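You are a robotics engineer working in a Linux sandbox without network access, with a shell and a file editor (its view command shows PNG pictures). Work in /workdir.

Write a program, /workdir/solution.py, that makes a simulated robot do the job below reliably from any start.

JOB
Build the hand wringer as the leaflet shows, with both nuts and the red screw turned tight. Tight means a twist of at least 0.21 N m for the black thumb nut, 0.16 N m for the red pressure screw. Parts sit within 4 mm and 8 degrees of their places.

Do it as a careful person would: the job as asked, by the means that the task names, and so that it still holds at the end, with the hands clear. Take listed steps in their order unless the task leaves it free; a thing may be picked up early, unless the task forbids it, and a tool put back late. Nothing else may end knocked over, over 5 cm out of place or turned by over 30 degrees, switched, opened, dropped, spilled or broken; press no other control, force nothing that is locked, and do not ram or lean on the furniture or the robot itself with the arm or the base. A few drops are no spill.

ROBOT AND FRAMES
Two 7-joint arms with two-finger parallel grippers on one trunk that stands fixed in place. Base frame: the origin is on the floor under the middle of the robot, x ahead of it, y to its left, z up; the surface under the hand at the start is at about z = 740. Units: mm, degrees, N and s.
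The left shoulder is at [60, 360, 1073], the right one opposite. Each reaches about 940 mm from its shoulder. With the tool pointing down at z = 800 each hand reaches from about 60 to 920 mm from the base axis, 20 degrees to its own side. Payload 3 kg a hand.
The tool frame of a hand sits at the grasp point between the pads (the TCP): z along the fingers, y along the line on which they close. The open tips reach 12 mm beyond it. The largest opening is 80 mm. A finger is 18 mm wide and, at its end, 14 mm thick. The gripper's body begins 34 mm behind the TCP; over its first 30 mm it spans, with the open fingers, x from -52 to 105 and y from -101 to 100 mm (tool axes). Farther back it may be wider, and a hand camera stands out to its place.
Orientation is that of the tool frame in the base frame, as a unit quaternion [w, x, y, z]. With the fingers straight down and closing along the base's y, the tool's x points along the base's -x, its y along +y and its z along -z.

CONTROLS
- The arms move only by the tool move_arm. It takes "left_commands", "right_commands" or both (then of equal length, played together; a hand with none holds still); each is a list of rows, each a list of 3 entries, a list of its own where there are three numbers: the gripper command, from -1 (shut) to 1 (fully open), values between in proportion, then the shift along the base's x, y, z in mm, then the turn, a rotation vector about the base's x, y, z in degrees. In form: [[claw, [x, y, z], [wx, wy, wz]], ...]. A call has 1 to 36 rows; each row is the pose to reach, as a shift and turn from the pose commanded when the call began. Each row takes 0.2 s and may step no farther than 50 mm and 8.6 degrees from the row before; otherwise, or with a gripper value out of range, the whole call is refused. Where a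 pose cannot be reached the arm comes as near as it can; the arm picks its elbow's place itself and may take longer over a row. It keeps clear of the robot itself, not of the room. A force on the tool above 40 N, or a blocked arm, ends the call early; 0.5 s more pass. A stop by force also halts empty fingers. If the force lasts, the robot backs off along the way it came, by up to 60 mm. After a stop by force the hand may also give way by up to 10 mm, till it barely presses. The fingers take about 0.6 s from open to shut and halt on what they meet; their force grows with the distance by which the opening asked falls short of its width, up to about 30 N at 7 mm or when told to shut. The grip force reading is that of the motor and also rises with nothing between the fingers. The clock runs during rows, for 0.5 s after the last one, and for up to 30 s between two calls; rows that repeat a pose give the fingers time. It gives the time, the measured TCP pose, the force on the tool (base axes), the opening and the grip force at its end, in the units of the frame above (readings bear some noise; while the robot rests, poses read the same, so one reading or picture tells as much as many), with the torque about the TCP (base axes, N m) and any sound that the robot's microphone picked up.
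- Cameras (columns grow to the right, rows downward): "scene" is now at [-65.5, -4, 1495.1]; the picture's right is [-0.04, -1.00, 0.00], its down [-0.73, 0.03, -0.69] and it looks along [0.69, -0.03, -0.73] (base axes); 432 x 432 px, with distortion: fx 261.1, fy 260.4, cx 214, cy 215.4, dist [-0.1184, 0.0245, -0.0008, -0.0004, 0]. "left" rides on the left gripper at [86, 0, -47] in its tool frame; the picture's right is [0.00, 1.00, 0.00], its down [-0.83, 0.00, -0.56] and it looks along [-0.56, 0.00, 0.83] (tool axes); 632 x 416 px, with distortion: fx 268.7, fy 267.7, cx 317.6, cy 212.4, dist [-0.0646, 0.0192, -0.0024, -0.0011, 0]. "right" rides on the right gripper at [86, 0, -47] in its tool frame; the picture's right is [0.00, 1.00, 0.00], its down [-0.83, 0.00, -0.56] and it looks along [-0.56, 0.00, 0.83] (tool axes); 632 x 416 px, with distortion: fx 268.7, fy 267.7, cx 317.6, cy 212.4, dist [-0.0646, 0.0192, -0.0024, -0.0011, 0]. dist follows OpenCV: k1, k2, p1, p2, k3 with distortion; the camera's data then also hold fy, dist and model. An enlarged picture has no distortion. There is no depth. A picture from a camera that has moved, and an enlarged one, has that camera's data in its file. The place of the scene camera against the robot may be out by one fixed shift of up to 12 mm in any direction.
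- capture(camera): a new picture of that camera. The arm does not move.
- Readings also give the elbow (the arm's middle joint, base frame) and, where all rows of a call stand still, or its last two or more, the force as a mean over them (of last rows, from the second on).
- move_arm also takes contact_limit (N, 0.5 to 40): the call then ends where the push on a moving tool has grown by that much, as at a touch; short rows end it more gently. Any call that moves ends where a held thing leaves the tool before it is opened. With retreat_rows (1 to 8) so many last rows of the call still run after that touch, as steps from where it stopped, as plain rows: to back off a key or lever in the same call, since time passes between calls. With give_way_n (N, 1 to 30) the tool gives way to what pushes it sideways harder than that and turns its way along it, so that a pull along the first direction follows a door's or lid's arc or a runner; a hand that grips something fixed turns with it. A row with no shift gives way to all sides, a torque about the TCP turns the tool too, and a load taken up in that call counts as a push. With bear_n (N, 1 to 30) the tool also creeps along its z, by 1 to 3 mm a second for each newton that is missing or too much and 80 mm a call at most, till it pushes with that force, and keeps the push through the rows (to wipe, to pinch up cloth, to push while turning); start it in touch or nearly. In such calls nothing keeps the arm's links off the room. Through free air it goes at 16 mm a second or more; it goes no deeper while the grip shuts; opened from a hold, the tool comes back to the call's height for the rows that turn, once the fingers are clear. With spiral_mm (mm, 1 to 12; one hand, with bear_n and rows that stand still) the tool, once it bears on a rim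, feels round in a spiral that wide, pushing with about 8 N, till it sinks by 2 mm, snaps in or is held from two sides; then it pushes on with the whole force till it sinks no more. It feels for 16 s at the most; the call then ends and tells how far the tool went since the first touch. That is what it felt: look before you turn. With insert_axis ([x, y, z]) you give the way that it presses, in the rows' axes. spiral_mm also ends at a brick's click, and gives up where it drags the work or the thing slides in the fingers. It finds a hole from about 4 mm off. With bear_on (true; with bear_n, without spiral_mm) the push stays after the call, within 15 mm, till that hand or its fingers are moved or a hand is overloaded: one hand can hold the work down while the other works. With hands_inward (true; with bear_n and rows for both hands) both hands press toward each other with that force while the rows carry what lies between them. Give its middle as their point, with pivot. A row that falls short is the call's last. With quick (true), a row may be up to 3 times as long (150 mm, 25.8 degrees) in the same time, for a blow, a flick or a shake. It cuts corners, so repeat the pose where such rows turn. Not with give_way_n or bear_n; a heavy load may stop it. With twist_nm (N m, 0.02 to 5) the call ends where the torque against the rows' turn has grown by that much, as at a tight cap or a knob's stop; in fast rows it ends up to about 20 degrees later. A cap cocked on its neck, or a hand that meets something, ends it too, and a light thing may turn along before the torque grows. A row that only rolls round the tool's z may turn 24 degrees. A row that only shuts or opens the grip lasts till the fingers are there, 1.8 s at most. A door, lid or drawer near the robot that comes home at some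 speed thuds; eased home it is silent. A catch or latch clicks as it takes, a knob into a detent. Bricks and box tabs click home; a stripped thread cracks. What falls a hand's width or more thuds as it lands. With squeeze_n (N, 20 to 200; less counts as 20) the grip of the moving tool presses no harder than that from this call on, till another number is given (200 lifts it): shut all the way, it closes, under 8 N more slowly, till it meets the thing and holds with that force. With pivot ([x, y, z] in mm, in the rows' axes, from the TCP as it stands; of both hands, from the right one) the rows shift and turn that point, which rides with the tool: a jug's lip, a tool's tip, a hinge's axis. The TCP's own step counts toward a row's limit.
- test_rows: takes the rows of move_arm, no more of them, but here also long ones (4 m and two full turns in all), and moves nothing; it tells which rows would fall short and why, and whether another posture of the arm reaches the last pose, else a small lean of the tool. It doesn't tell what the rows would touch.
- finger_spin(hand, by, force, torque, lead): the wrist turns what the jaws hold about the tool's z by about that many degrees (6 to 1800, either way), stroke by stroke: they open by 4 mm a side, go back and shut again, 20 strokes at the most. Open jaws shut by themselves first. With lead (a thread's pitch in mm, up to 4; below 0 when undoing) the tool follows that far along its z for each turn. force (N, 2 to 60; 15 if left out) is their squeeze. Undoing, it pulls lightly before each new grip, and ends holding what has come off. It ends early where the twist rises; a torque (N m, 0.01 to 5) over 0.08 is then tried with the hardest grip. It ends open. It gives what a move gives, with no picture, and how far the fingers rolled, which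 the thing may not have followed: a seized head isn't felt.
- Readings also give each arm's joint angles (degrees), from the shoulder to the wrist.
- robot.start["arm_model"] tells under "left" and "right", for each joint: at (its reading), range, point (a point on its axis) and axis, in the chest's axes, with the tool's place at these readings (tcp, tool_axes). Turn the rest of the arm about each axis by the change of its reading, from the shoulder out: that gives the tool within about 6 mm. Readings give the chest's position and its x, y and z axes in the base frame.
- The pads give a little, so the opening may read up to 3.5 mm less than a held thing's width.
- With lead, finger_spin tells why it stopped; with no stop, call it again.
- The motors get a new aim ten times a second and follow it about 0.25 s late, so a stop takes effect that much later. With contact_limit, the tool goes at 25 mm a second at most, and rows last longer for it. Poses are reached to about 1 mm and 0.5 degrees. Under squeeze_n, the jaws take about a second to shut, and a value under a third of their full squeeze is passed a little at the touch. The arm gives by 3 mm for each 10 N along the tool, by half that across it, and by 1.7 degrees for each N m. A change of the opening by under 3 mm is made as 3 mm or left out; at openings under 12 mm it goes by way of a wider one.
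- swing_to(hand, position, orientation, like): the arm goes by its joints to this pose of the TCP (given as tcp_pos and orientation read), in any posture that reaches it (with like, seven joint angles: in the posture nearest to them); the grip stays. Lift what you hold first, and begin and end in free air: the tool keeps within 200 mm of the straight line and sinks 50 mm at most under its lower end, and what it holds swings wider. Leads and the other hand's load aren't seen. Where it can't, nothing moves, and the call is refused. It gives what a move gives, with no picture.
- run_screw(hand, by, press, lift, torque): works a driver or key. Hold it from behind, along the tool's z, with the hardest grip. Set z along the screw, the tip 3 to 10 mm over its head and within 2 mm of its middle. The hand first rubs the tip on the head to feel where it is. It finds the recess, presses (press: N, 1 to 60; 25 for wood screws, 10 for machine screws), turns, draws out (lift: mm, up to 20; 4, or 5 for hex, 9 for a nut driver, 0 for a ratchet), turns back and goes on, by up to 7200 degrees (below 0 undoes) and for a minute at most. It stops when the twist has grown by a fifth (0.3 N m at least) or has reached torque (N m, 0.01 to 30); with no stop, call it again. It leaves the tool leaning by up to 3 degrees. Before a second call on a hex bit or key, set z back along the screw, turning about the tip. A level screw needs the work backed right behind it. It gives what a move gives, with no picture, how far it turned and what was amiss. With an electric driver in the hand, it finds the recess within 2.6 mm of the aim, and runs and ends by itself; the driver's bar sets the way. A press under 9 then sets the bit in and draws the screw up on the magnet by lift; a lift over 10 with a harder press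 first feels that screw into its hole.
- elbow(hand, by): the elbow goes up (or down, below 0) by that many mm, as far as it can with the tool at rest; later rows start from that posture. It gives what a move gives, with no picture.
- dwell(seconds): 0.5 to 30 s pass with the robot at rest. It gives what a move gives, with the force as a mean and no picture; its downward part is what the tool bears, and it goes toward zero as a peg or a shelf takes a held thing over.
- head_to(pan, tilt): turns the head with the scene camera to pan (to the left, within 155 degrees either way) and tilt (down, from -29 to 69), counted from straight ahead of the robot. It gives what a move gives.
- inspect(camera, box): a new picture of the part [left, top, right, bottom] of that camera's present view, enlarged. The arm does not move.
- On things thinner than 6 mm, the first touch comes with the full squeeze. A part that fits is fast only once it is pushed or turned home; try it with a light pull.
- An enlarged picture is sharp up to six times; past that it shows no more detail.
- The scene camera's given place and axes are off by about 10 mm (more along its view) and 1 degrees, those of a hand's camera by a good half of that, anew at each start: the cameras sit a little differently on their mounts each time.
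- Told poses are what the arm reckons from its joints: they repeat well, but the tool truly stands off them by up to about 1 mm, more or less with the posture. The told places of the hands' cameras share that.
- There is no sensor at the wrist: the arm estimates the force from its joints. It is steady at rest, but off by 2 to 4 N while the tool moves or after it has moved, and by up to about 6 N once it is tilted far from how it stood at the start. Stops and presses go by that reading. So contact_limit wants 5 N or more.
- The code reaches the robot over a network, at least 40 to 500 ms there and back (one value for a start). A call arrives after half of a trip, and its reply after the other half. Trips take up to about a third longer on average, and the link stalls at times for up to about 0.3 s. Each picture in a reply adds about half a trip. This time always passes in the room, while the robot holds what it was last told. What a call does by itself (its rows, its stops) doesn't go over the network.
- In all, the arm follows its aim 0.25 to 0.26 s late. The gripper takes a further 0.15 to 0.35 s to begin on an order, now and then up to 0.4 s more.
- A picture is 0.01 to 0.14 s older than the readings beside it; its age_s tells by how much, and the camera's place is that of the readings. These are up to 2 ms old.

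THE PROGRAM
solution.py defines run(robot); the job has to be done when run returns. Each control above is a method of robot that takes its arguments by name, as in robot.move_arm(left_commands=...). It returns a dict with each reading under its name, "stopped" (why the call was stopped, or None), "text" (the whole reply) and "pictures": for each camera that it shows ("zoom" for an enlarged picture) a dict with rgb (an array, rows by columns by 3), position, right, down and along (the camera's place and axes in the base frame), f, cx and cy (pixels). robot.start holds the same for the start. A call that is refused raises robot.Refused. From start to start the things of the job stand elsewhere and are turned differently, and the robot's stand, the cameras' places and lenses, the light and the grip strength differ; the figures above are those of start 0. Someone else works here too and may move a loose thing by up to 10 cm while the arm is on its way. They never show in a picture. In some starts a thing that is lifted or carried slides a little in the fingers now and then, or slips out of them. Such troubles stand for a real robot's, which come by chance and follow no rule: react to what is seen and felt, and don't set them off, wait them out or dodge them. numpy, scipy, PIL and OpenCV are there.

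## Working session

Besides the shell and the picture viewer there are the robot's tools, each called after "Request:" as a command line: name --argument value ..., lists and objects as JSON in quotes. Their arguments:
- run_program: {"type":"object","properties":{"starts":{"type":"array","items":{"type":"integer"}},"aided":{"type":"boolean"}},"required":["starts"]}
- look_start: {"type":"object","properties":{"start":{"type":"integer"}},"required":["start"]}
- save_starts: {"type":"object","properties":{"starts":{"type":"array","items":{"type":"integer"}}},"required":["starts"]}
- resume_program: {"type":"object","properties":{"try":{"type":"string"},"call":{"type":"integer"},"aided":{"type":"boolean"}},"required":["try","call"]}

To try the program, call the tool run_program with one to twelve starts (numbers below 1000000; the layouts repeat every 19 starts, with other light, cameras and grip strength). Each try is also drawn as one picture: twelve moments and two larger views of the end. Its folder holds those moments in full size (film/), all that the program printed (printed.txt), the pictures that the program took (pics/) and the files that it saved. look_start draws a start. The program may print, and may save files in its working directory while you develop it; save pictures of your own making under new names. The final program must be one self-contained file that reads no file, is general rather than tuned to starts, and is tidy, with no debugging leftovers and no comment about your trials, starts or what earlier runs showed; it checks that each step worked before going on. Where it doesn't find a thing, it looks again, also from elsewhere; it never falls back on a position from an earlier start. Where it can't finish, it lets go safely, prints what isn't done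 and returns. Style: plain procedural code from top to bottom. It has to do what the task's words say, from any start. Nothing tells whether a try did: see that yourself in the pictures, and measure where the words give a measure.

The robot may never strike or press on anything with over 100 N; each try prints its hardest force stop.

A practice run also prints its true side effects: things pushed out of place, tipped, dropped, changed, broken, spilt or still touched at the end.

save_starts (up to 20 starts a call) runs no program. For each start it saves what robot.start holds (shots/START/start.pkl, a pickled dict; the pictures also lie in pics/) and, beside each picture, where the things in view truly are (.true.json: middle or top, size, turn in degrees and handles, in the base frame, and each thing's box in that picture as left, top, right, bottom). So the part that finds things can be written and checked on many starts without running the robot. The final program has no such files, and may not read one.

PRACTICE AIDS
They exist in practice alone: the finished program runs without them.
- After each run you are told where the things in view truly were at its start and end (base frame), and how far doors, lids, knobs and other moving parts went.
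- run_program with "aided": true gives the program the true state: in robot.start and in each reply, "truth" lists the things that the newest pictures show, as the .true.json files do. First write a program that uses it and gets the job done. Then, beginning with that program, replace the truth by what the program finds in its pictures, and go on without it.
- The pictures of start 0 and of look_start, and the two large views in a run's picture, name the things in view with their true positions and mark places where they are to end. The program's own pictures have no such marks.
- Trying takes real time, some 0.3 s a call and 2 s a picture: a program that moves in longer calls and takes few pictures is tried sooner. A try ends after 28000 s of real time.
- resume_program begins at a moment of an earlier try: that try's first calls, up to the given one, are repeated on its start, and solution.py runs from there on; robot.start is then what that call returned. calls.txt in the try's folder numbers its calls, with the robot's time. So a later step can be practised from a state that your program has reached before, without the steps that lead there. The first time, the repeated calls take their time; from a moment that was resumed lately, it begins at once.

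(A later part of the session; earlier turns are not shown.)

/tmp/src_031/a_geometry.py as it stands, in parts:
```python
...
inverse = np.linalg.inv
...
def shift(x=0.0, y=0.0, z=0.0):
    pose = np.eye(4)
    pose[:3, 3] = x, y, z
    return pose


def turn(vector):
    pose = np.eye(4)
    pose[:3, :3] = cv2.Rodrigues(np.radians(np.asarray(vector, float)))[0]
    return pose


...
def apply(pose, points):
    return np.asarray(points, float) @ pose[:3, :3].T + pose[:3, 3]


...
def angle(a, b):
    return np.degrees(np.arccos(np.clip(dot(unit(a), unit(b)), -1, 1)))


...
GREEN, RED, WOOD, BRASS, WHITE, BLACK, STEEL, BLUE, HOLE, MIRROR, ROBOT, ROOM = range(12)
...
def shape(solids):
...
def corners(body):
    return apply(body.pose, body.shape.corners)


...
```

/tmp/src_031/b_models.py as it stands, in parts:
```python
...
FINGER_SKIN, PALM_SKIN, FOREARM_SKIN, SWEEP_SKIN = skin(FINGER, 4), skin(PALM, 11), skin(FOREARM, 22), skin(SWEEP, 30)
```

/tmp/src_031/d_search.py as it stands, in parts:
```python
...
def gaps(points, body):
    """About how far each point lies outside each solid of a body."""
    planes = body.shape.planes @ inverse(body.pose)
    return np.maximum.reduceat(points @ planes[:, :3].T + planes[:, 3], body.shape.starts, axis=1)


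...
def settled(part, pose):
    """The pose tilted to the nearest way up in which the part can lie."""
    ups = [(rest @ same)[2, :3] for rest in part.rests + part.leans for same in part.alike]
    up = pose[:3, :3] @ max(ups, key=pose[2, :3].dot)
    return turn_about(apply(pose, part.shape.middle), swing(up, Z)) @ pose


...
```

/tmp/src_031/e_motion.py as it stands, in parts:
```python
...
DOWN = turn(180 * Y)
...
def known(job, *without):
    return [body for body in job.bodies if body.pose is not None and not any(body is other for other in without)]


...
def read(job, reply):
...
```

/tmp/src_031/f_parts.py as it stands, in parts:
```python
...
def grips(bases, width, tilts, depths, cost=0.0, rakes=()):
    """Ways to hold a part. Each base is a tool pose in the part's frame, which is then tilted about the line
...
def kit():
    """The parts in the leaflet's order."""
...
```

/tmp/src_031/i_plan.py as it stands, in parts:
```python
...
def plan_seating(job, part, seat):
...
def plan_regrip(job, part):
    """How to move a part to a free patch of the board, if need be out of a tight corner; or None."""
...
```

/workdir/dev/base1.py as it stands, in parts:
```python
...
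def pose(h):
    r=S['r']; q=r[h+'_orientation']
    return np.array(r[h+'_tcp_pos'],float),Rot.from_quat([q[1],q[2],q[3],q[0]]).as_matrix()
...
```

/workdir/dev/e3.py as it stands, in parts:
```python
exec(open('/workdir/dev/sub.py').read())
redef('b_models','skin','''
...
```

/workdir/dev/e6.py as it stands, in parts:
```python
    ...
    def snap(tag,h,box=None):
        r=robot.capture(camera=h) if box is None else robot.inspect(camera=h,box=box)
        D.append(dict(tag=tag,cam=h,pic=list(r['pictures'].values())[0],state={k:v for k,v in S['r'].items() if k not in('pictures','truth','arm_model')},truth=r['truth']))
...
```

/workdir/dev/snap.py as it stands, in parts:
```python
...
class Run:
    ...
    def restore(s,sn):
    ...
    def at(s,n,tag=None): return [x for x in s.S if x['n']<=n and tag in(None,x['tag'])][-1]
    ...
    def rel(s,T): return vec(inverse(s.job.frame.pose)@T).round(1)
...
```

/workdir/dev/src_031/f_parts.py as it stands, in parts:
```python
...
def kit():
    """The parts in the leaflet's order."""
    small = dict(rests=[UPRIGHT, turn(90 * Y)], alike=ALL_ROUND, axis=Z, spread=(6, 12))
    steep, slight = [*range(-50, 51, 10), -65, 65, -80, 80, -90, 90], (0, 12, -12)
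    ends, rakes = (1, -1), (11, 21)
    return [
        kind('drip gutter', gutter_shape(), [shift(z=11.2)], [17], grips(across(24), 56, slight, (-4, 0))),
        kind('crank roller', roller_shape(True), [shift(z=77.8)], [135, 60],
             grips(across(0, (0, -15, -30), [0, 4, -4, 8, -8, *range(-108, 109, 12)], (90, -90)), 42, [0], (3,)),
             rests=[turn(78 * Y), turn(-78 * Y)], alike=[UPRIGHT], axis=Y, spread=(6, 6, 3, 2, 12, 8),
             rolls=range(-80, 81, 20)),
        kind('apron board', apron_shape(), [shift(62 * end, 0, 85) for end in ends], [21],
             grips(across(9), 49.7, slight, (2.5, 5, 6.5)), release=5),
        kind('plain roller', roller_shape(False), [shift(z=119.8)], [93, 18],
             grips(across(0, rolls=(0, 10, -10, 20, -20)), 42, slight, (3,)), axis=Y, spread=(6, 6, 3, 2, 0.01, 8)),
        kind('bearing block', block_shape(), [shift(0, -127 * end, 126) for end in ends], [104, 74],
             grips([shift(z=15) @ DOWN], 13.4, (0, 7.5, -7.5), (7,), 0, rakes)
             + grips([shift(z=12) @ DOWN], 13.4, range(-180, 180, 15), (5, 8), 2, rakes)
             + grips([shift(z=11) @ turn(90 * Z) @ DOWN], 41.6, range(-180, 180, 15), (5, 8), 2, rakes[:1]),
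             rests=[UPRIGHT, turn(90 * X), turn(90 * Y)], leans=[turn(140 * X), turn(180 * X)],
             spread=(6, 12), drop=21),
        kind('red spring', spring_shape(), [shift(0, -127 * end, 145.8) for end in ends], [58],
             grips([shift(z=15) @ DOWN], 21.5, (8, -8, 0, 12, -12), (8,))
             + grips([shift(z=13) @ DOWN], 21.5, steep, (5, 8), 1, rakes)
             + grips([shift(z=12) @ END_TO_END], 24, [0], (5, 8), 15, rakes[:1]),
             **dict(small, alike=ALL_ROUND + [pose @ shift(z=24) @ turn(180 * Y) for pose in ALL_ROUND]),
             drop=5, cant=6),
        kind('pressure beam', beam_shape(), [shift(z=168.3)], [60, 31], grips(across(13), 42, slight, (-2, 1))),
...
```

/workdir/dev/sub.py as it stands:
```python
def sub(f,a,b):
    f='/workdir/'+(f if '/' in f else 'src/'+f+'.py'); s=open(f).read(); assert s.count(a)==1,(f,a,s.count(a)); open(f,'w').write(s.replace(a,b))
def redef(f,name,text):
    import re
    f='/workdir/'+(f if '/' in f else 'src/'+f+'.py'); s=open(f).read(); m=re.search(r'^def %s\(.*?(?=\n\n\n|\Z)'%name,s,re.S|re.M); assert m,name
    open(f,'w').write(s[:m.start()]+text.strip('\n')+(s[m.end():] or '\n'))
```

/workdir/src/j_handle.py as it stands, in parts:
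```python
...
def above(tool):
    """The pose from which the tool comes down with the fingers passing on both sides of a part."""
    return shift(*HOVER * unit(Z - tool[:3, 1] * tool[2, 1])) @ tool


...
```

```bash
cd /workdir && cat > dev/q12.py <<'E'
exec(open('/workdir/dev/lib.py').read())
import collections
def solidpts(form,sp=0.8):
    P=[]
    for piece in form.solids:
        if piece.colour==HOLE: continue
        g=np.array(np.meshgrid(*[np.linspace(a+.01,b-.01,int((b-a)/sp)+2) for a,b in zip(piece.corners.min(0),piece.corners.max(0))])).reshape(3,-1).T
        P.append(g[(g@piece.planes[:,:3].T+piece.planes[:,3]).max(1)<0])
    return np.vstack(P)
for k in kit():
    if not k.small: continue
    P=solidpts(k.shape); bad=collections.OrderedDict(); body=Record(shape=k.shape,pose=np.eye(4))
    for g in k.grips:
        L=apply(inverse(g.pose),P); pad=L[(abs(L[:,0])<9)&(L[:,2]>-6)&(L[:,2]<12)]
        key=(g.width,tuple(apply(g.pose,0*Z).round().tolist()),round(float(angle(g.pose[:3,2],-Z))))
        if abs(np.ptp(pad[:,1])-g.width)>2: bad.setdefault(key,set()).add('W%.0f'%np.ptp(pad[:,1]))
        for ri,rest in enumerate(k.rests+k.leans):
            for same in k.alike[:24:3] if len(k.alike)>2 else k.alike:
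                T=rest@same@g.start
                if angle(T[:3,2],-Z)>72: continue
                F=np.vstack([apply(turn(a*Z)@shift(y=g.opening/2),FINGER_SKIN[::2]) for a in (0,180)])
                up=(above(T)-T)[:3,3]/55
                W=np.vstack([apply(T,F)+up*h for h in range(0,45,4)])
                if gaps(apply(inverse(rest@same),W),body).min()<1.5: bad.setdefault(key,set()).add('D%d'%ri)
    print(k.name,len(k.grips))
    for a,b in bad.items():
        if a[1][0]>=0: print('   ',a,*sorted(b))
E
python3 - <<'E'
exec(open('/workdir/dev/sub.py').read())
sub('f_parts',"""             + grips([shift(z=12) @ DOWN], 13.4, range(-180, 180, 15), (5, 8), 2, rakes)
             + grips([shift(z=11) @ turn(90 * Z) @ DOWN], 41.6, range(-180, 180, 15), (5, 8), 2, rakes[:1]),
""","""             + grips([shift(z=12) @ DOWN], 13.4, (0, 15, -15, 165, 180, -165), (5, 8), 2, rakes)
             + grips([shift(z=11) @ turn(90 * Z) @ DOWN], 41.6, range(-180, 180, 15), (5, 8), 2, rakes[:1])
             + grips(ears, 21.8, range(-90, 91, 15), (3, 6), 5, rakes)
             + grips([ear @ turn(90 * Z) for ear in ears], 20, range(-90, 91, 30), (4,), 15, rakes[:1]),
""")
sub('f_parts',"""    ends, rakes = (1, -1), (11, 21)
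""","""    ends, rakes = (1, -1), (11, 21)
    ears = [shift(16 * end, 0, 10) @ turn(90 * end * Y) @ DOWN for end in ends]
""")
E
OMP_NUM_THREADS=1 python3 dev/q12.py
```

```text
bearing block 650
    (13.4, (1.0, 0.0, 17.0), 15) D0
    (13.4, (2.0, 0.0, 20.0), 15) D0
    (13.4, (1.0, 0.0, 7.0), 165) D3 D4
    (13.4, (2.0, 0.0, 4.0), 165) D3 D4 W22
    (20, (16.0, 4.0, 10.0), 90) D1 D3
    (20, (18.0, 3.0, 10.0), 90) D1 D2 D3 W30
    (20, (19.0, 2.0, 10.0), 90) D1 D2 D3 W30
    (20, (19.0, -2.0, 10.0), 90) D1 D2 D3 W30
    (20, (18.0, -3.0, 10.0), 90) D1 D2 D3 W30
    (20, (16.0, -4.0, 10.0), 90) D1 D3
red spring 222
thumb nut 560
pressure screw 230
    (39, (-0.0, 0.0, 58.0), 0) W35
    (39, (-0.0, 0.0, 62.0), 0) W35
    (39, (1.0, 0.0, 58.0), 15) W35
    (39, (2.0, 0.0, 62.0), 15) W35
    (39, (1.0, 0.0, 58.0), 30) W35
    (39, (3.0, 0.0, 61.0), 30) W35
    (39, (2.0, 0.0, 57.0), 45) W35
    (39, (5.0, 0.0, 60.0), 45) W35
    (39, (3.0, 0.0, 56.0), 60) W35
    (39, (6.0, 0.0, 58.0), 60) W35
    (39, (3.0, 0.0, 56.0), 75) W35
    (39, (7.0, 0.0, 57.0), 75) W35
    (39, (3.0, 0.0, 55.0), 90) W35
    (39, (7.0, 0.0, 55.0), 90) W35
    (39, (3.0, 0.0, 54.0), 105) W35
    (39, (7.0, 0.0, 53.0), 105) W35
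    (39, (3.0, 0.0, 54.0), 120) W35
    (39, (6.0, 0.0, 52.0), 120) W35
    (39, (2.0, 0.0, 53.0), 135) W35
    (39, (5.0, 0.0, 50.0), 135) W35
    (39, (3.0, 0.0, 50.0), 75) W35
    (39, (7.0, 0.0, 51.0), 75) W35
    (39, (3.0, 0.0, 49.0), 90) W35
    (39, (7.0, 0.0, 49.0), 90) W35
    (39, (3.0, 0.0, 48.0), 105) W35
    (39, (7.0, 0.0, 47.0), 105) W35
```

```bash
cd /workdir && python3 - <<'E'
exec(open('/workdir/dev/sub.py').read())
sub('f_parts',"(0, 15, -15, 165, 180, -165), (5, 8), 2, rakes)","(0, 13, -13, 170, 180, -170), (5, 8), 2, rakes)")
sub('f_parts',"20, range(-90, 91, 30), (4,), 15, rakes[:1])","20, (0, 20, -20), (7,), 15, rakes[:1])")
E
OMP_NUM_THREADS=1 python3 dev/q12.py | head -8; cat > dev/q13.py <<'E'
exec(open('/workdir/dev/snap.py').read())
r=Run('032_start333'); sn=r.at(469,'plan'); rng=np.random.default_rng(int(sys.argv[1]))
for t in range(14):
    job,part,arm=r.restore(sn); k=0
    if t or sys.argv[1]!='0':
        while True:
            k=rng.choice([1,2,2]); pose=turn(rng.uniform(0,360)*Z)@part.rests[k]; z=-apply(pose,part.shape.corners)[:,2].min()
            part.pose=job.frame.pose@shift(rng.uniform(-80,110),rng.uniform(150,420),z)@pose
            if min(gaps(corners(part)+0.5*Z,o).min() for o in known(job,part))>0.3: break
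    out=[k,r.rel(part.pose)[:2]]
    for step in range(5):
        m=d=plan_seating(job,part,job.frame.pose@part.seats[1])
        if d is None or d.cost>11+4*step: m=plan_regrip(job,part) or d
        if m is None: out.append('NONE'); break
        out.append('%s%.0f:%.0f'%('seat' if m is d else 'w',m.grip.width,m.cost))
        if m is d: break
        part.pose=settled(part,m.goal); part.pose=shift(z=job.frame.pose[2,3]-corners(part)[:,2].min())@part.pose; out.append('up%.0f'%part.pose[2,2])
    print(*out,flush=True)
E
(OMP_NUM_THREADS=1 python3 dev/q13.py 0 >/tmp/o1 2>&1 & OMP_NUM_THREADS=1 python3 dev/q13.py 1 > /tmp/o2 2>&1; wait; cat /tmp/o1 /tmp/o2)
```

```text
bearing block 618
    (13.4, (1.0, 0.0, 17.0), 13) D0
    (13.4, (2.0, 0.0, 20.0), 13) D0
    (13.4, (1.0, 0.0, 7.0), 170) D3 D4
    (13.4, (1.0, 0.0, 4.0), 170) D3 D4
red spring 222
thumb nut 560
pressure screw 230
0 [ 45.2 257.3] w22:16 up1 seat13:6
2 [-72.2 154.5] w22:16 up1 seat13:6
2 [ 93.4 313.8] w22:22 up0 w22:15 up1 seat13:6
2 [ 97.7 370.3] w22:18 up1 seat13:6
2 [ 82.9 159.1] w22:26 up1 seat13:12
2 [ 84.  296.2] w22:16 up1 seat13:6
2 [  0.3 157.6] w22:24 up1 seat13:12
1 [ 43.  316.2] w42:19 up0 w42:13 up1 seat13:6
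2 [ 50.8 255. ] w22:22 up1 seat13:12
2 [ 57.1 291.8] w22:17 up1 seat13:6
2 [ 89.  402.2] w22:23 up0 w22:15 up1 seat13:6
1 [ 28.6 236.9] w42:22 up1 seat13:6
2 [ 38.4 172.7] w22:19 up1 seat13:12
2 [-16.1 190.6] w20:36 up0 w22:15 up1 seat13:6
2 [-52.6 406.1] w22:15 up1 seat13:6
1 [-74.8 353.4] w42:17 up1 seat13:6
1 [-54.5 258.8] w42:17 up1 seat13:6
1 [ 22.8 224.8] w42:21 up1 seat13:6
2 [ 18.1 181.3] w20:37 up0 w22:15 up1 seat13:6
1 [ 67.6 315.5] w42:17 up1 seat13:6
2 [ 20.4 274. ] w22:16 up1 seat13:6
2 [ 41.9 380.2] w22:16 up1 seat13:6
2 [ 63.1 189.9] w20:39 up0 w22:15 up1 seat13:6
2 [ 69.5 201.7] w22:29 up0 w22:21 up0 w22:21 up0 w22:21 up0 w22:21 up0
2 [-43.6 172. ] w22:37 up0 w22:21 up0 w22:21 up0 w22:21 up0 w22:21 up0
2 [-78.7 324.3] w22:17 up1 seat13:6
1 [-26.4 208.1] NONE
2 [ 73.  410.2] w22:18 up1 seat13:6
```

```bash
cd /workdir; ls; wc -l src/*.py; cat src/f_parts.py
```

```text
dev
mont.py
pics
runs
shots
solution.py
src
start0
  150 src/a_geometry.py
  120 src/b_models.py
  172 src/c_vision.py
  130 src/d_search.py
  279 src/e_motion.py
  110 src/f_parts.py
  154 src/g_survey.py
  139 src/h_locate.py
   99 src/i_plan.py
  328 src/j_handle.py
 1681 total
# ---------------------------------------------------------------- how each part lies, is held and goes in

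UPRIGHT, HALF_TURN, END_TO_END = np.eye(4), turn(180 * Z), turn(90 * Z) @ turn(90 * X)
ALL_ROUND = [turn(a * Z) for a in range(0, 360, 15)]


def grips(bases, width, tilts, depths, cost=0.0, rakes=()):
    """Ways to hold a part. Each base is a tool pose in the part's frame, which is then tilted about the line
    on which the fingers close and drawn back by a depth; the first depth is the best. Where room is short, the
    hand may come down off the middle by one of the rakes, and one finger draws the part in."""
    starts = [(7, 0), (4, 0)] + [(5, rake * side) for rake in rakes for side in (1, -1)]
    return [Record(pose=base @ turn(tilt * Y) @ shift(z=-depth), start=base @ turn(tilt * Y) @ shift(0, rake, -depth),
                   width=width, opening=min(80, width + 2 * (play + abs(rake))),
                   cost=cost + abs(depth - depths[0]) / 3 + norm(base[:2, 3]) / 15 + (play < 7) + abs(rake) / 8)
            for base, tilt, depth, (play, rake) in product(bases, tilts, depths, starts)]


def across(height, places=(0, 15, -15, 30, -30), rolls=(0,), yaws=(90,)):
    """Bases for holding a long part from above, the fingers closing across it."""
    return [shift(0, y, height) @ turn(roll * Y) @ turn(yaw * Z) @ DOWN
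            for y, roll, yaw in product(places, rolls, yaws)]


CRANK_GRIPS = grips(across(-55, (-195, -203), range(-30, 31, 10)), 17.6, [-30], (5,))


def kind(name, form, seats, stages, holds, **details):
    """seats: the places in the frame. stages: heights over the seat at which the part is lined up.
    rests, leans: the ways up it can lie by itself and against something. alike: turns that leave it as it is.
    axis: what it is round about. spread: how far its pose may be off a guess. rolls: how else it may be put in.
    cant: how far it may be tilted as it goes in. drop: how far above the seat it is let go.
    release: how much the fingers then open. host: the part that takes it.
    pitch, torque: its thread and the least twist that counts as tight."""
    usual = dict(rests=[UPRIGHT], leans=[], alike=[UPRIGHT, HALF_TURN], axis=None, spread=(6, 6, 3, 2, 0.15, 8),
                 rolls=[], cant=0, drop=0, release=12, host=None, pitch=0, torque=0)
    return Record(name=name, shape=form, small=form.high[1] < 50, seats=seats, stages=stages, grips=holds,
                  **{**usual, **details})


def kit():
    """The parts in the leaflet's order."""
    small = dict(rests=[UPRIGHT, turn(90 * Y)], alike=ALL_ROUND, axis=Z, spread=(6, 12))
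    steep, slight = [*range(-50, 51, 10), -65, 65, -80, 80, -90, 90], (0, 12, -12)
    ends, rakes = (1, -1), (11, 21)
    ears = [shift(16 * end, 0, 10) @ turn(90 * end * Y) @ DOWN for end in ends]
    return [
        kind('drip gutter', gutter_shape(), [shift(z=11.2)], [17], grips(across(24), 56, slight, (-4, 0))),
        kind('crank roller', roller_shape(True), [shift(z=77.8)], [135, 60],
             grips(across(0, (0, -15, -30), [0, 4, -4, 8, -8, *range(-108, 109, 12)], (90, -90)), 42, [0], (3,)),
             rests=[turn(78 * Y), turn(-78 * Y)], alike=[UPRIGHT], axis=Y, spread=(6, 6, 3, 2, 12, 8),
             rolls=range(-80, 81, 20)),
        kind('apron board', apron_shape(), [shift(62 * end, 0, 85) for end in ends], [21],
             grips(across(9), 49.7, slight, (2.5, 5, 6.5)), release=5),
        kind('plain roller', roller_shape(False), [shift(z=119.8)], [93, 18],
             grips(across(0, rolls=(0, 10, -10, 20, -20)), 42, slight, (3,)), axis=Y, spread=(6, 6, 3, 2, 0.01, 8)),
        kind('bearing block', block_shape(), [shift(0, -127 * end, 126) for end in ends], [104, 74],
             grips([shift(z=15) @ DOWN], 13.4, (0, 7.5, -7.5), (7,), 0, rakes)
             + grips([shift(z=12) @ DOWN], 13.4, (0, 13, -13, 170, 180, -170), (5, 8), 2, rakes)
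             + grips([shift(z=11) @ turn(90 * Z) @ DOWN], 41.6, range(-180, 180, 15), (5, 8), 2, rakes[:1])
             + grips(ears, 21.8, range(-90, 91, 15), (3, 6), 5, rakes)
             + grips([ear @ turn(90 * Z) for ear in ears], 20, (0, 20, -20), (7,), 15, rakes[:1]),
             rests=[UPRIGHT, turn(90 * X), turn(90 * Y)], leans=[turn(140 * X), turn(180 * X)],
             spread=(6, 12), drop=21),
        kind('red spring', spring_shape(), [shift(0, -127 * end, 145.8) for end in ends], [58],
             grips([shift(z=15) @ DOWN], 21.5, (8, -8, 0, 12, -12), (8,))
             + grips([shift(z=13) @ DOWN], 21.5, steep, (5, 8), 1, rakes)
             + grips([shift(z=12) @ END_TO_END], 24, [0], (5, 8), 15, rakes[:1]),
             **dict(small, alike=ALL_ROUND + [pose @ shift(z=24) @ turn(180 * Y) for pose in ALL_ROUND]),
             drop=5, cant=6),
        kind('pressure beam', beam_shape(), [shift(z=168.3)], [60, 31], grips(across(13), 42, slight, (-2, 1))),
        kind('top bar', bar_shape(), [shift(z=195.2)], [32], grips(across(16), 59, slight, (-4, -1))),
        kind('thumb nut', nut_shape(), [shift(22.3 * end, 127 * end, 211) for end in ends], [16],
             grips([shift(z=9.5) @ DOWN], 27.5, steep, (5, 8), 0, rakes)
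             + grips([shift(z=12.5) @ DOWN], 27.5, steep, (5, 8), 1.5, rakes)
             + grips([shift(z=z) @ DOWN for z in (5, 2.5)], 27.5, (135, 145, 155, -135, -145, -155), (5, 8), 3, rakes)
             + grips([shift(z=7.5) @ END_TO_END], 14.8, [0], (5, 8), 15, rakes[:1]),
             **small, leans=[turn(180 * Y)], drop=6.5, pitch=1, torque=0.21),
        kind('pressure screw', screw_shape(), [shift(z=182.5)], [41],
             grips([shift(z=55) @ DOWN], 39, range(-135, 136, 15), (3, 7), 0, rakes[:1])
             + grips([shift(z=49) @ DOWN], 39, (75, 90, 105, -75, -90, -105), (3, 7), 2, rakes[:1])
             + grips([shift(0, y, 55) @ END_TO_END for y in (0, 6, -6, 11, -11)], 16, [0], (18,), 2, rakes),
             **dict(small, rests=[turn(72 * Y)]), leans=[turn(a * Y) for a in (0, 90, 135, 180)],
             drop=8, host='top bar', pitch=2, torque=0.16)]


def nearest(part, goal):
    """The pose that is as good as the goal and closest to how the part is turned now."""
    goal = min((goal @ same for same in part.alike), key=lambda pose: norm(pose[:3, :3] - part.pose[:3, :3]))
    if part.axis is not None:
        goal = goal @ turn(part.axis * dot(part.axis, turn_vector(inverse(goal) @ part.pose)))
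    return goal


def misfit(part, goal):
    """How far a part is from a goal, in mm and in degrees."""
    goal, centre = nearest(part, goal), part.shape.solids[0].corners.mean(0)
    return norm(apply(part.pose, centre) - apply(goal, centre)), norm(turn_vector(inverse(goal) @ part.pose))


def seated(part, goal, slack=0.0):
    """Whether a part is seen in its place. It cannot have sunk into its seat, so a low reading is excused."""
    off, turned = min(misfit(part, goal), misfit(part, shift(z=-1.5) @ goal))
    return off < 3.3 + slack and turned < 6.5 + slack


def rest_on_seat(job, part):
    """Corrects the height of a seated part, which is known better than it can be seen."""
    part.pose = shift(z=nearest(part, job.frame.pose @ part.seat)[2, 3] - part.pose[2, 3]) @ part.pose
```

```bash
cd /workdir; cat src/i_plan.py; cat dev/q13.py
```

```text
# ---------------------------------------------------------------- choosing a grip

def plan(job, part, holds, goals, goal_costs, play=None):
    """The cheapest way to take a part from where it lies to one of the goals, or None.
    With a play, the fingers need room to open by that much at the goal."""
    land, best = terrain(job, part), None
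    picks = np.array([part.pose @ same @ grip.start for grip in holds for same in part.alike])
    openings = np.repeat([(grip.opening, grip.width) for grip in holds], len(part.alike), axis=0)
    for arm in job.arms:
        costs = stance_cost(land, arm, picks, *openings.T).reshape(len(holds), -1)
        costs += max(0, -arm.side * part.pose[1, 3] - 60) / 100 + np.array([[grip.cost] for grip in holds])
        for k in np.argsort(costs.min(1)):
            if costs[k].min() >= (best.cost if best else np.inf):
                break
            grip = holds[k]
            tools = goals @ grip.pose
            totals = costs[k].min() + goal_costs(land, arm, tools)
            totals += stance_cost(land, arm, tools, *([] if play is None else [grip.width + play]))
            if totals.min() < (best.cost if best else np.inf):
                best = Record(cost=totals.min(), arm=arm, grip=grip, same=part.alike[costs[k].argmin()],
                              goal=goals[totals.argmin()])
    return best


def spin_cost(land, arm, tools):
    """How awkward a stroke of half a turn is from each tool pose."""
    return np.max([stance_cost(land, arm, tools @ turn(a * Z)) for a in (0, 60, 120, 180)], axis=0)


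def plan_seating(job, part, seat):
    goals = np.array([shift(z=part.drop) @ seat @ same for same in part.alike + [turn(a * Y) for a in part.rolls]])

    def goal_costs(land, arm, tools):
        costs = 2.0 * (np.arange(len(tools)) >= len(part.alike))
        if part.pitch:
            same_side = (tools[:, :3, 0] @ -X).clip(0)
            costs += 2 * same_side + 0.4 * spin_cost(land, arm, tools).clip(0, 5)
        return costs

    return plan(job, part, part.grips, goals, goal_costs, 0 if part.small else None)


def resting_places(job, part):
    """Poses in which a part can be put down on a free patch of the board, and their costs: upright is cheapest,
    then lying with its top away from the robot."""
    land, floor = terrain(job, part), job.frame.pose[2, 3]
    room = cv2.distanceTransform(np.uint8(land.maps[..., 0] < floor + 8), cv2.DIST_L2, 3)
    flat = cv2.distanceTransform(np.uint8(np.abs(land.maps[..., 0] - floor) < 3), cv2.DIST_L2, 3)
    spots = apply(job.frame.pose, list(product(range(-170, 81, 15), range(-400, 401, 20), [0])))
    columns, rows = (spots[:, :2] - land.origin).round().astype(int).T
    merits = room[rows, columns].clip(0, 130) + 4 * flat[rows, columns].clip(0, 45) - np.abs(spots[:, 1]) / 8
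    goals, costs, body = [], [], skin(part.shape, 10)
    for side in (1, -1):
        spot = spots[np.argmax(merits - 1000 * (side * spots[:, 1] < 40))]
        for rest, axis, lean, spin in product(part.rests, (X, Y), (0, 12, -12, 22, -22), ALL_ROUND[::2]):
            if (lean == 0 and axis is Y) or (lean != 0 and not part.small):
                continue
            pose = spin @ turn(lean * axis) @ rest @ shift(*-part.shape.middle)
            goals.append(shift(*spot) @ pose)
            costs.append(angle(rest[:3, 2], Z) / 6 + abs(lean) / 8 + 2 * (1 - pose[0, 2])
                         + norm(spot - middle(part)) / 200)
    goals = np.array(goals)
    sunk = headroom(land, goals, body)
    goals[:, 2, 3] -= sunk[:, 0]
    lowest = (goals[:, 2, :3] @ body.T).min(1) + goals[:, 2, 3]
    return goals, np.where(lowest + sunk[:, 0] - sunk[:, -1] < floor + 8, costs + (lowest - floor) / 2, np.inf)


def makeshift_grips(part, seed):
    """Several variants of each grip, turned by a few degrees, which the closing fingers square up again,
    and on a long part moved towards an end."""
    reach = max(0, part.shape.solids[0].corners[:, 1].max() - 42)
    limits = np.array([9, 6, 7.5, 0]) if part.small else np.array([4, 12, 2, reach])
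    changes = np.random.default_rng(seed).uniform(-limits, limits, (max(4 * len(part.grips), 900), 4))
    return [Record(**dict(vars(grip), pose=shift(y=change[3]) @ grip.pose @ turn(change[1] * Y),
                          start=shift(y=change[3]) @ grip.start @ turn(change[:3]),
                          cost=grip.cost + abs(change[0]) / 5 + abs(change[3]) / 10))
            for grip, change in zip(cycle(part.grips), changes)]


def plan_regrip(job, part):
    """How to move a part to a free patch of the board, if need be out of a tight corner; or None."""
    goals, costs = resting_places(job, part)
    move = plan(job, part, part.grips, goals, lambda *_: costs, 14)
    for seed in range(4):
        move = move or plan(job, part, makeshift_grips(part, seed), goals, lambda *_: costs, 14)
    return move


def plan_spin(job, part):
    """How to take a threaded part from straight above."""
    land = terrain(job, part)
    grip = min(part.grips, key=lambda grip: grip.cost + angle(grip.pose[:3, 2], -Z) - 0.4 * grip.pose[2, 3])
    tools = part.pose @ np.array(part.alike) @ grip.pose
    costs = np.array([spin_cost(land, arm, tools) + norm(arm.tool[:3, 3] - part.pose[:3, 3]) / 500 for arm in job.arms])
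    side, k = np.unravel_index(costs.argmin(), costs.shape)
    return Record(arm=job.arms[side], grip=grip, same=part.alike[k]) if np.isfinite(costs.min()) else None


exec(open('/workdir/dev/snap.py').read())
r=Run('032_start333'); sn=r.at(469,'plan'); rng=np.random.default_rng(int(sys.argv[1]))
for t in range(14):
    job,part,arm=r.restore(sn); k=0
    if t or sys.argv[1]!='0':
        while True:
            k=rng.choice([1,2,2]); pose=turn(rng.uniform(0,360)*Z)@part.rests[k]; z=-apply(pose,part.shape.corners)[:,2].min()
            part.pose=job.frame.pose@shift(rng.uniform(-80,110),rng.uniform(150,420),z)@pose
            if min(gaps(corners(part)+0.5*Z,o).min() for o in known(job,part))>0.3: break
    out=[k,r.rel(part.pose)[:2]]
    for step in range(5):
        m=d=plan_seating(job,part,job.frame.pose@part.seats[1])
        if d is None or d.cost>11+4*step: m=plan_regrip(job,part) or d
        if m is None: out.append('NONE'); break
        out.append('%s%.0f:%.0f'%('seat' if m is d else 'w',m.grip.width,m.cost))
        if m is d: break
        part.pose=settled(part,m.goal); part.pose=shift(z=job.frame.pose[2,3]-corners(part)[:,2].min())@part.pose; out.append('up%.0f'%part.pose[2,2])
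    print(*out,flush=True)
```

```bash
cd /workdir; cat src/j_handle.py
```

```text
# ---------------------------------------------------------------- handling a part

HOVER = 55
SLIPS = ([turn(a * Y) for a in (0, 12, -12, 25, -25, 45, -45)]
         + [shift(x, 0, z) for x, z in ((0, 8), (9, 0), (-9, 0), (18, 0), (-18, 0))])
NUDGES = [(0, 0), (0, 0), (0.8, 0), (-0.8, 0), (0, 0.8), (0, -0.8), (0, 0)]


def above(tool):
    """The pose from which the tool comes down with the fingers passing on both sides of a part."""
    return shift(*HOVER * unit(Z - tool[:3, 1] * tool[2, 1])) @ tool


def let_go(job, arm, opening):
    arm.held = None
    set_fingers(job, arm, opening)
    slide(job, arm, above(arm.tool), 9)
    arm.opening = 80


def still_there(job, arm, part):
    """Checks from just above that a part has not been moved, and corrects its place a little. A doubt is dropped
    if the part has since been found again at the same spot."""
    picture = photograph(job, arm.camera, corners(part), 12)
    trial = Record(shape=part.shape, pose=part.pose)
    sliding = freedom([trial], (3, 3, 0.02, 0.01, 0.01, 2), shift(*middle(part)))
    fit([picture], [trial], known(job, part), [sliding], NEAR)
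    # A long part that has been pushed lengthwise still matches along its sides.
    enough = SURE / 2 if part.small or part.seat is not None else SURE + 0.15
    if support([picture], trial, known(job, part)) > enough and norm(middle(trial) - middle(part)) < 5:
        part.pose = trial.pose
        return True
    earlier, part.doubted = part.doubted, middle(part)
    return norm(part.doubted - earlier) < 2.5


def grasp(job, part, move):
    """Comes down on a part and closes the fingers; tells whether it is held."""
    arm, grip = move.arm, move.grip
    arm.opening = grip.opening
    if travel(job, arm, above(part.pose @ move.same @ grip.start), HOVER) and still_there(job, arm, part):
        tool = part.pose @ move.same @ grip.start
        feel(job, arm, tool, via=between(arm, arm.tool, above(tool), 5))
        if norm(arm.tool[:3, 3] - tool[:3, 3]) < 3:
            set_fingers(job, arm, 0)
            if abs(arm.gap - grip.width) < 4:
                arm.held, arm.hold, arm.width, arm.seen = part, inverse(grip.pose), arm.gap, None
                return True
        arm.balked.append(tool)
        let_go(job, arm, grip.opening)
    arm.opening = 80
    return False


def lift(job, arm):
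    """Lifts the held part, first drawing it aside if something hangs over it; tells whether it came free."""
    part, rises = arm.held, np.outer((8, 16, 24, 32), Z)

    def blocked(*steps):
        trials = [Record(shape=part.shape, pose=shift(*step) @ arm.tool @ arm.hold) for step in steps]
        return max(overlap(trial, known(job, part), 1) for trial in trials)

    if blocked(*rises) > blocked(Z) + 0.04:
        ways = [apply(spin, (22, 0, 1)) for spin in ALL_ROUND]
        tools = np.array([shift(*way) @ arm.tool for way in ways])
        stances = stance_cost(terrain(job, part), arm, tools, arm.gap).clip(0, 30)
        feel(job, arm, tools[np.argmin(stances + [200 * blocked(way / 2, way, *way + rises) for way in ways])])
    start = arm.tool
    if slide(job, arm, above(start), 5, contact_limit=18):
        return True
    feel(job, arm, start)
    arm.balked.append(start)
    return False


def measure(job, arm, host):
    """Finds how the held part sits against its host, with the hand's and the head's camera; tells whether it could.
    How it sits in the fingers is worked out at first sight, and again when it no longer looks the same."""
    part, pose = arm.held, arm.held.pose
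    others = known(job, part)
    region = np.vstack([corners(part), corners(part) - 14 * Z])
    near, far = pictures = [photograph(job, arm.camera, region, 12), photograph(job, job.scene, region, 25)]
    part.pose = pose if arm.seen is None else near.pose @ arm.seen

    def cameras():
        # From over the threads too little of the frame is in sight to tell the hand's height.
        spread = (0.8, 0.8, 0.1 if part.pitch else 0.8, 0.1, 0.1, 0.1)
        return [freedom([near, part], spread, shift(*arm.tool[:3, 3])), freedom([far], (1.5, 0.1))]

    def in_hand(share):
        return [freedom([part], np.multiply((4, 0.3, 4, 0.2, 5, 0.2), share), arm.tool),
                freedom([part], np.multiply(part.spread, share / 12))]

    fit(pictures, [host] + [part] * (arm.seen is not None), [part] + others, cameras(), (5, 3, 2, 1.5))
    start = part.pose
    results = [(0 if arm.seen is None else support(pictures, part, others) + 0.2, start)]
    for slip in SLIPS:
        part.pose = arm.tool @ slip @ inverse(arm.tool) @ start
        fit(pictures, [part], others, in_hand(1), (9, 6, 4, 2.5, 1.5))
        results.append((support(pictures, part, others) + 0.1 * (slip is SLIPS[0]), part.pose))
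        if best_of(results)[0] > 0.75:
            break
    part.pose = best_of(results)[1]
    if part.pose is not start:
        fit(pictures, [part, host], [part] + others, in_hand(0.5) + cameras(), (3, 2, 1.5, 1, 1))
    if max(support(pictures, part, others), support([near], part, others)) < SURE - 0.15:
        part.pose = pose
        return False
    arm.hold, arm.seen = inverse(arm.tool) @ part.pose, inverse(near.pose) @ part.pose
    return True


def line_up(job, arm, goal, host):
    """Brings the held part to a goal in free air, by sight; tells whether it is still held and seen."""
    part = arm.held
    ends = np.outer((1, -1), Y) * part.shape.high[1]
    for _ in range(3):
        if not (holding(arm) and measure(job, arm, host)):
            return False
        target = nearest(part, goal)
        if np.abs((apply(target, ends) - apply(part.pose, ends)) * (1, 1, 0.25)).max() < 0.4:
            break
        feel(job, arm, target @ inverse(arm.hold))
    return True


def reachable_seat(job, arm, seat):
    """The seat, tilted as little as it takes to leave room for the hand as it now holds the part; or None."""
    part = arm.held
    foot = apply(seat, part.shape.middle) - Z * part.shape.middle[2]
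    seats = [turn_about(foot, share * part.cant * arm.tool[:3, 1]) @ seat for share in (0, 0.5, -0.5, 1, -1)]
    tools = np.array([shift(z=part.drop + 2.5) @ nearest(part, pose) @ inverse(arm.hold) for pose in seats])
    able = np.isfinite(stance_cost(terrain(job, part), arm, tools))
    return seats[able.argmax()] if able.any() else None


def insert(job, arm, seat, host):
    """Takes the held part down to its seat, stage by stage; tells whether it got there."""
    part = arm.held
    heights = part.stages + [part.drop - 1]
    arrived = travel(job, arm, shift(z=heights[0] + 30) @ seat @ inverse(arm.hold))
    if not (arrived and holding(arm) and measure(job, arm, host)):
        return False
    seat = reachable_seat(job, arm, seat)
    if seat is None:
        return False
    feel(job, arm, shift(z=heights[0]) @ nearest(part, seat) @ inverse(arm.hold), 5)
    stage, nudges = 0, list(NUDGES)
    while nudges and line_up(job, arm, shift(*nudges[0], heights[stage]) @ seat, host):
        feel(job, arm, shift(*nudges[0], heights[stage + 1]) @ nearest(part, seat) @ inverse(arm.hold))
        through = misfit(part, shift(z=heights[stage + 1]) @ seat)[0] < 4
        if through and stage + 2 < len(heights):
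            stage += 1
            continue
        if through and holding(arm) and measure(job, arm, host):
            ends = np.outer((1, -1), Y) * part.shape.high[1]
            if (apply(part.pose, ends) - apply(nearest(part, seat), ends))[:, 2].max() < part.drop + 3:
                return True
        nudges.pop(0)
        slide(job, arm, shift(z=heights[stage] + nearest(part, seat)[2, 3] - part.pose[2, 3]) @ arm.tool, 5)
    return False


def put_down(job, arm):
    """Sets the held part on a free patch of the board or back where it was easy to take, and lets go."""
    part, over = arm.held, False
    goals, costs = resting_places(job, part)
    goals = np.array([*goals, *part.homes])
    costs = np.append(costs.clip(0, 30), [20 * part.small] * len(part.homes))
    for _ in range(7):
        if not holding(arm):
            break
        tools = goals @ inverse(arm.hold)
        stances = stance_cost(terrain(job, part), arm, tools, arm.gap + 8)
        turns = norm(turn_vector(tools @ inverse(arm.tool)), axis=1)
        ways = norm((tools - arm.tool)[:, :2, 3], axis=1) / 15 + turns / 8
        best = np.argmin(costs + stances.clip(0, 35) + over * ways)
        if over and ways[best] < 3.5:
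            feel(job, arm, shift(z=-1) @ tools[best], via=between(arm, arm.tool, shift(z=24) @ tools[best], 5))
            if norm((arm.tool - tools[best])[:3, 3]) < 12:
                break
            costs[best], over = costs[best] + 15, False
        else:
            over = travel(job, arm, shift(z=45) @ tools[best]) and holding(arm)
            if over:
                measure(job, arm, job.board)
    else:
        if holding(arm):
            feel(job, arm, shift(z=job.board.pose[2, 3] - corners(part)[:, 2].min()) @ arm.tool, 5)
    lost = not holding(arm)
    let_go(job, arm, arm.width + 14)
    if lost:
        part.pose = None


def twist_borne(job, arm, enough):
    """Grips what lies between the fingers, winds it on in small steps until it resists enough, and lets go.
    Gives the twist that it bore: the change in the wrist's moment as the fingers open, which has no bias."""
    start = arm.tool
    set_fingers(job, arm, 0)
    slack = arm.moment
    for _ in range(8):
        drive(job, arm, [arm.tool @ turn(roll * Z) for roll in (2, 4)])
        if dot(slack - arm.moment, start[:3, 2]) > enough:
            break
    wound = arm.moment
    set_fingers(job, arm, arm.width + 14)
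    borne = dot(arm.moment - wound, start[:3, 2])
    slide(job, arm, start, 3)
    return borne


def tighten(job, arm, goal):
    """Spins the held part down its thread and lets go; tells whether it has borne more than the twist asked for,
    going by the mean of two readings."""
    part, arm.held = arm.held, None
    start, lowest = arm.tool, (goal @ inverse(arm.hold))[2, 3] + 1
    turns, borne, tight, wanted = 0, 0, False, part.torque + 0.05
    while not tight and turns < (part.drop + 8) / part.pitch + 2:
        if borne < wanted / 2:
            reply = order(job, 'finger_spin', hand=arm.name, by=720, lead=part.pitch, force=25, torque=wanted)
            turns += max(reply['fingers rolled'] / 360, 1)
            set_fingers(job, arm, arm.width + 14)
        else:
            turns += 0.5
        slide(job, arm, shift(z=max(lowest - start[2, 3], -turns * part.pitch)) @ start, 3)
        earlier, borne = borne, twist_borne(job, arm, wanted + 0.04)
        tight = (earlier + borne) / 2 >= part.torque + 0.04
    let_go(job, arm, arm.width + 16)
    part.pose = nearest(part, goal)
    return tight


def coaxial(job, arm):
    """Whether the held part can be spun just as it is held."""
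    off_axis = norm(inverse(arm.hold)[:2, 3])
    return (angle(arm.tool[:3, 2], -Z) < 3 and off_axis < 1.5
            and np.isfinite(spin_cost(terrain(job, arm.held), arm, arm.tool[None])[0]))


def install(job, part, seat):
    """Works on one part until it is seen in its seat and, if it has a thread, has been felt tight."""
    host = next((other for other in job.parts if other.name == part.host), job.frame)
    tight, awkward = not part.pitch, 11
    for _ in range(12):
        locate(job, part)
        goal = host.pose @ (seat if host is job.frame else inverse(host.seat) @ seat)
        if tight and seated(part, goal):
            break
        off_thread, tilt = misfit(part, shift(z=part.drop / 2) @ goal)
        if part.pitch and off_thread < part.drop / 2 + 4 and tilt < 15:
            part.pose = turn_about(middle(part), swing(part.pose[:3, 2], Z)) @ part.pose
            move = plan_spin(job, part)
            tight = move is not None and grasp(job, part, move) and tighten(job, move.arm, goal)
            continue
        move = direct = plan_seating(job, part, goal)
        if direct is None or direct.cost > awkward:
            move = plan_regrip(job, part) or direct
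        if move is None and tight and seated(part, goal, 1.2):
            break
        if move is None:
            raise Unfinished(f'the {part.name} cannot be gripped where it lies')
        if move is direct and not part.homes:
            part.homes = [part.pose @ same for same in part.alike]
        arm = move.arm
        if not grasp(job, part, move):
            continue
        lifted = lift(job, arm)
        if lifted and move is direct and insert(job, arm, shift(z=-part.drop) @ move.goal, host):
            if part.pitch and coaxial(job, arm):
                tight = tighten(job, arm, goal)
            else:
                let_go(job, arm, arm.width + part.release)
                part.pose = part.pose if part.pitch else goal
        elif not holding(arm):
            let_go(job, arm, arm.width)
            part.pose = None
        elif lifted:
            put_down(job, arm)
            awkward += 4
        else:
            let_go(job, arm, move.grip.opening)
    else:
        raise Unfinished(f'the {part.name} would not go into its place')
    part.seat = seat
    rest_on_seat(job, part)


def hang_crank(job, tolerance):
    """Turns the crank roller, by its body or by its handle, until the crank hangs straight down."""
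    roller = next(part for part in job.parts if part.name == 'crank roller')
    for _ in range(4):
        found = look_closely(job, roller)
        rest_on_seat(job, roller)
        if not found or angle(roller.pose[:3, 2], Z) < tolerance:
            return
        wanted = roller.pose[:3, 1] * dot(roller.pose[:3, 1], swing(roller.pose[:3, 2], Z))
        goals = np.array([turn_about(roller.pose[:3, 3], share * wanted) @ roller.pose for share in (1, 0.5)])
        move = plan(job, roller, roller.grips + CRANK_GRIPS, goals, lambda *_: np.array([0, 5]), 0)
        if move is None:
            return
        change = move.goal @ inverse(roller.pose)
        if grasp(job, roller, move):
            feel(job, move.arm, change @ move.arm.tool, 1)
            let_go(job, move.arm, move.grip.opening)


def run(robot):
    job = set_up(robot)
    try:
        get_to_know(job)
        for sort in job.kit:
            for seat in sort.seats:
                spare = [part for part in job.parts if part.name == sort.name and part.seat is None]
                install(job, min(spare, key=lambda part: np.inf if part.pose is None else -abs(part.pose[2, 2])), seat)
            if sort.name == 'crank roller':
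                hang_crank(job, 15)
            if sort.name == 'thumb nut':
                hang_crank(job, 4.5)
    except (Unfinished, robot.Refused) as trouble:
        print('Stopped:', trouble)
    for arm in job.arms if job.frame.pose is not None else ():
        with suppress(Unfinished, robot.Refused):
            if arm.held is not None:
                put_down(job, arm)
            travel(job, arm, arm.park)
    missing = [part.name for part in job.parts if part.grips and part.seat is None]
    print('Not done: ' + ', '.join(missing) if missing else 'The wringer is built.')
```

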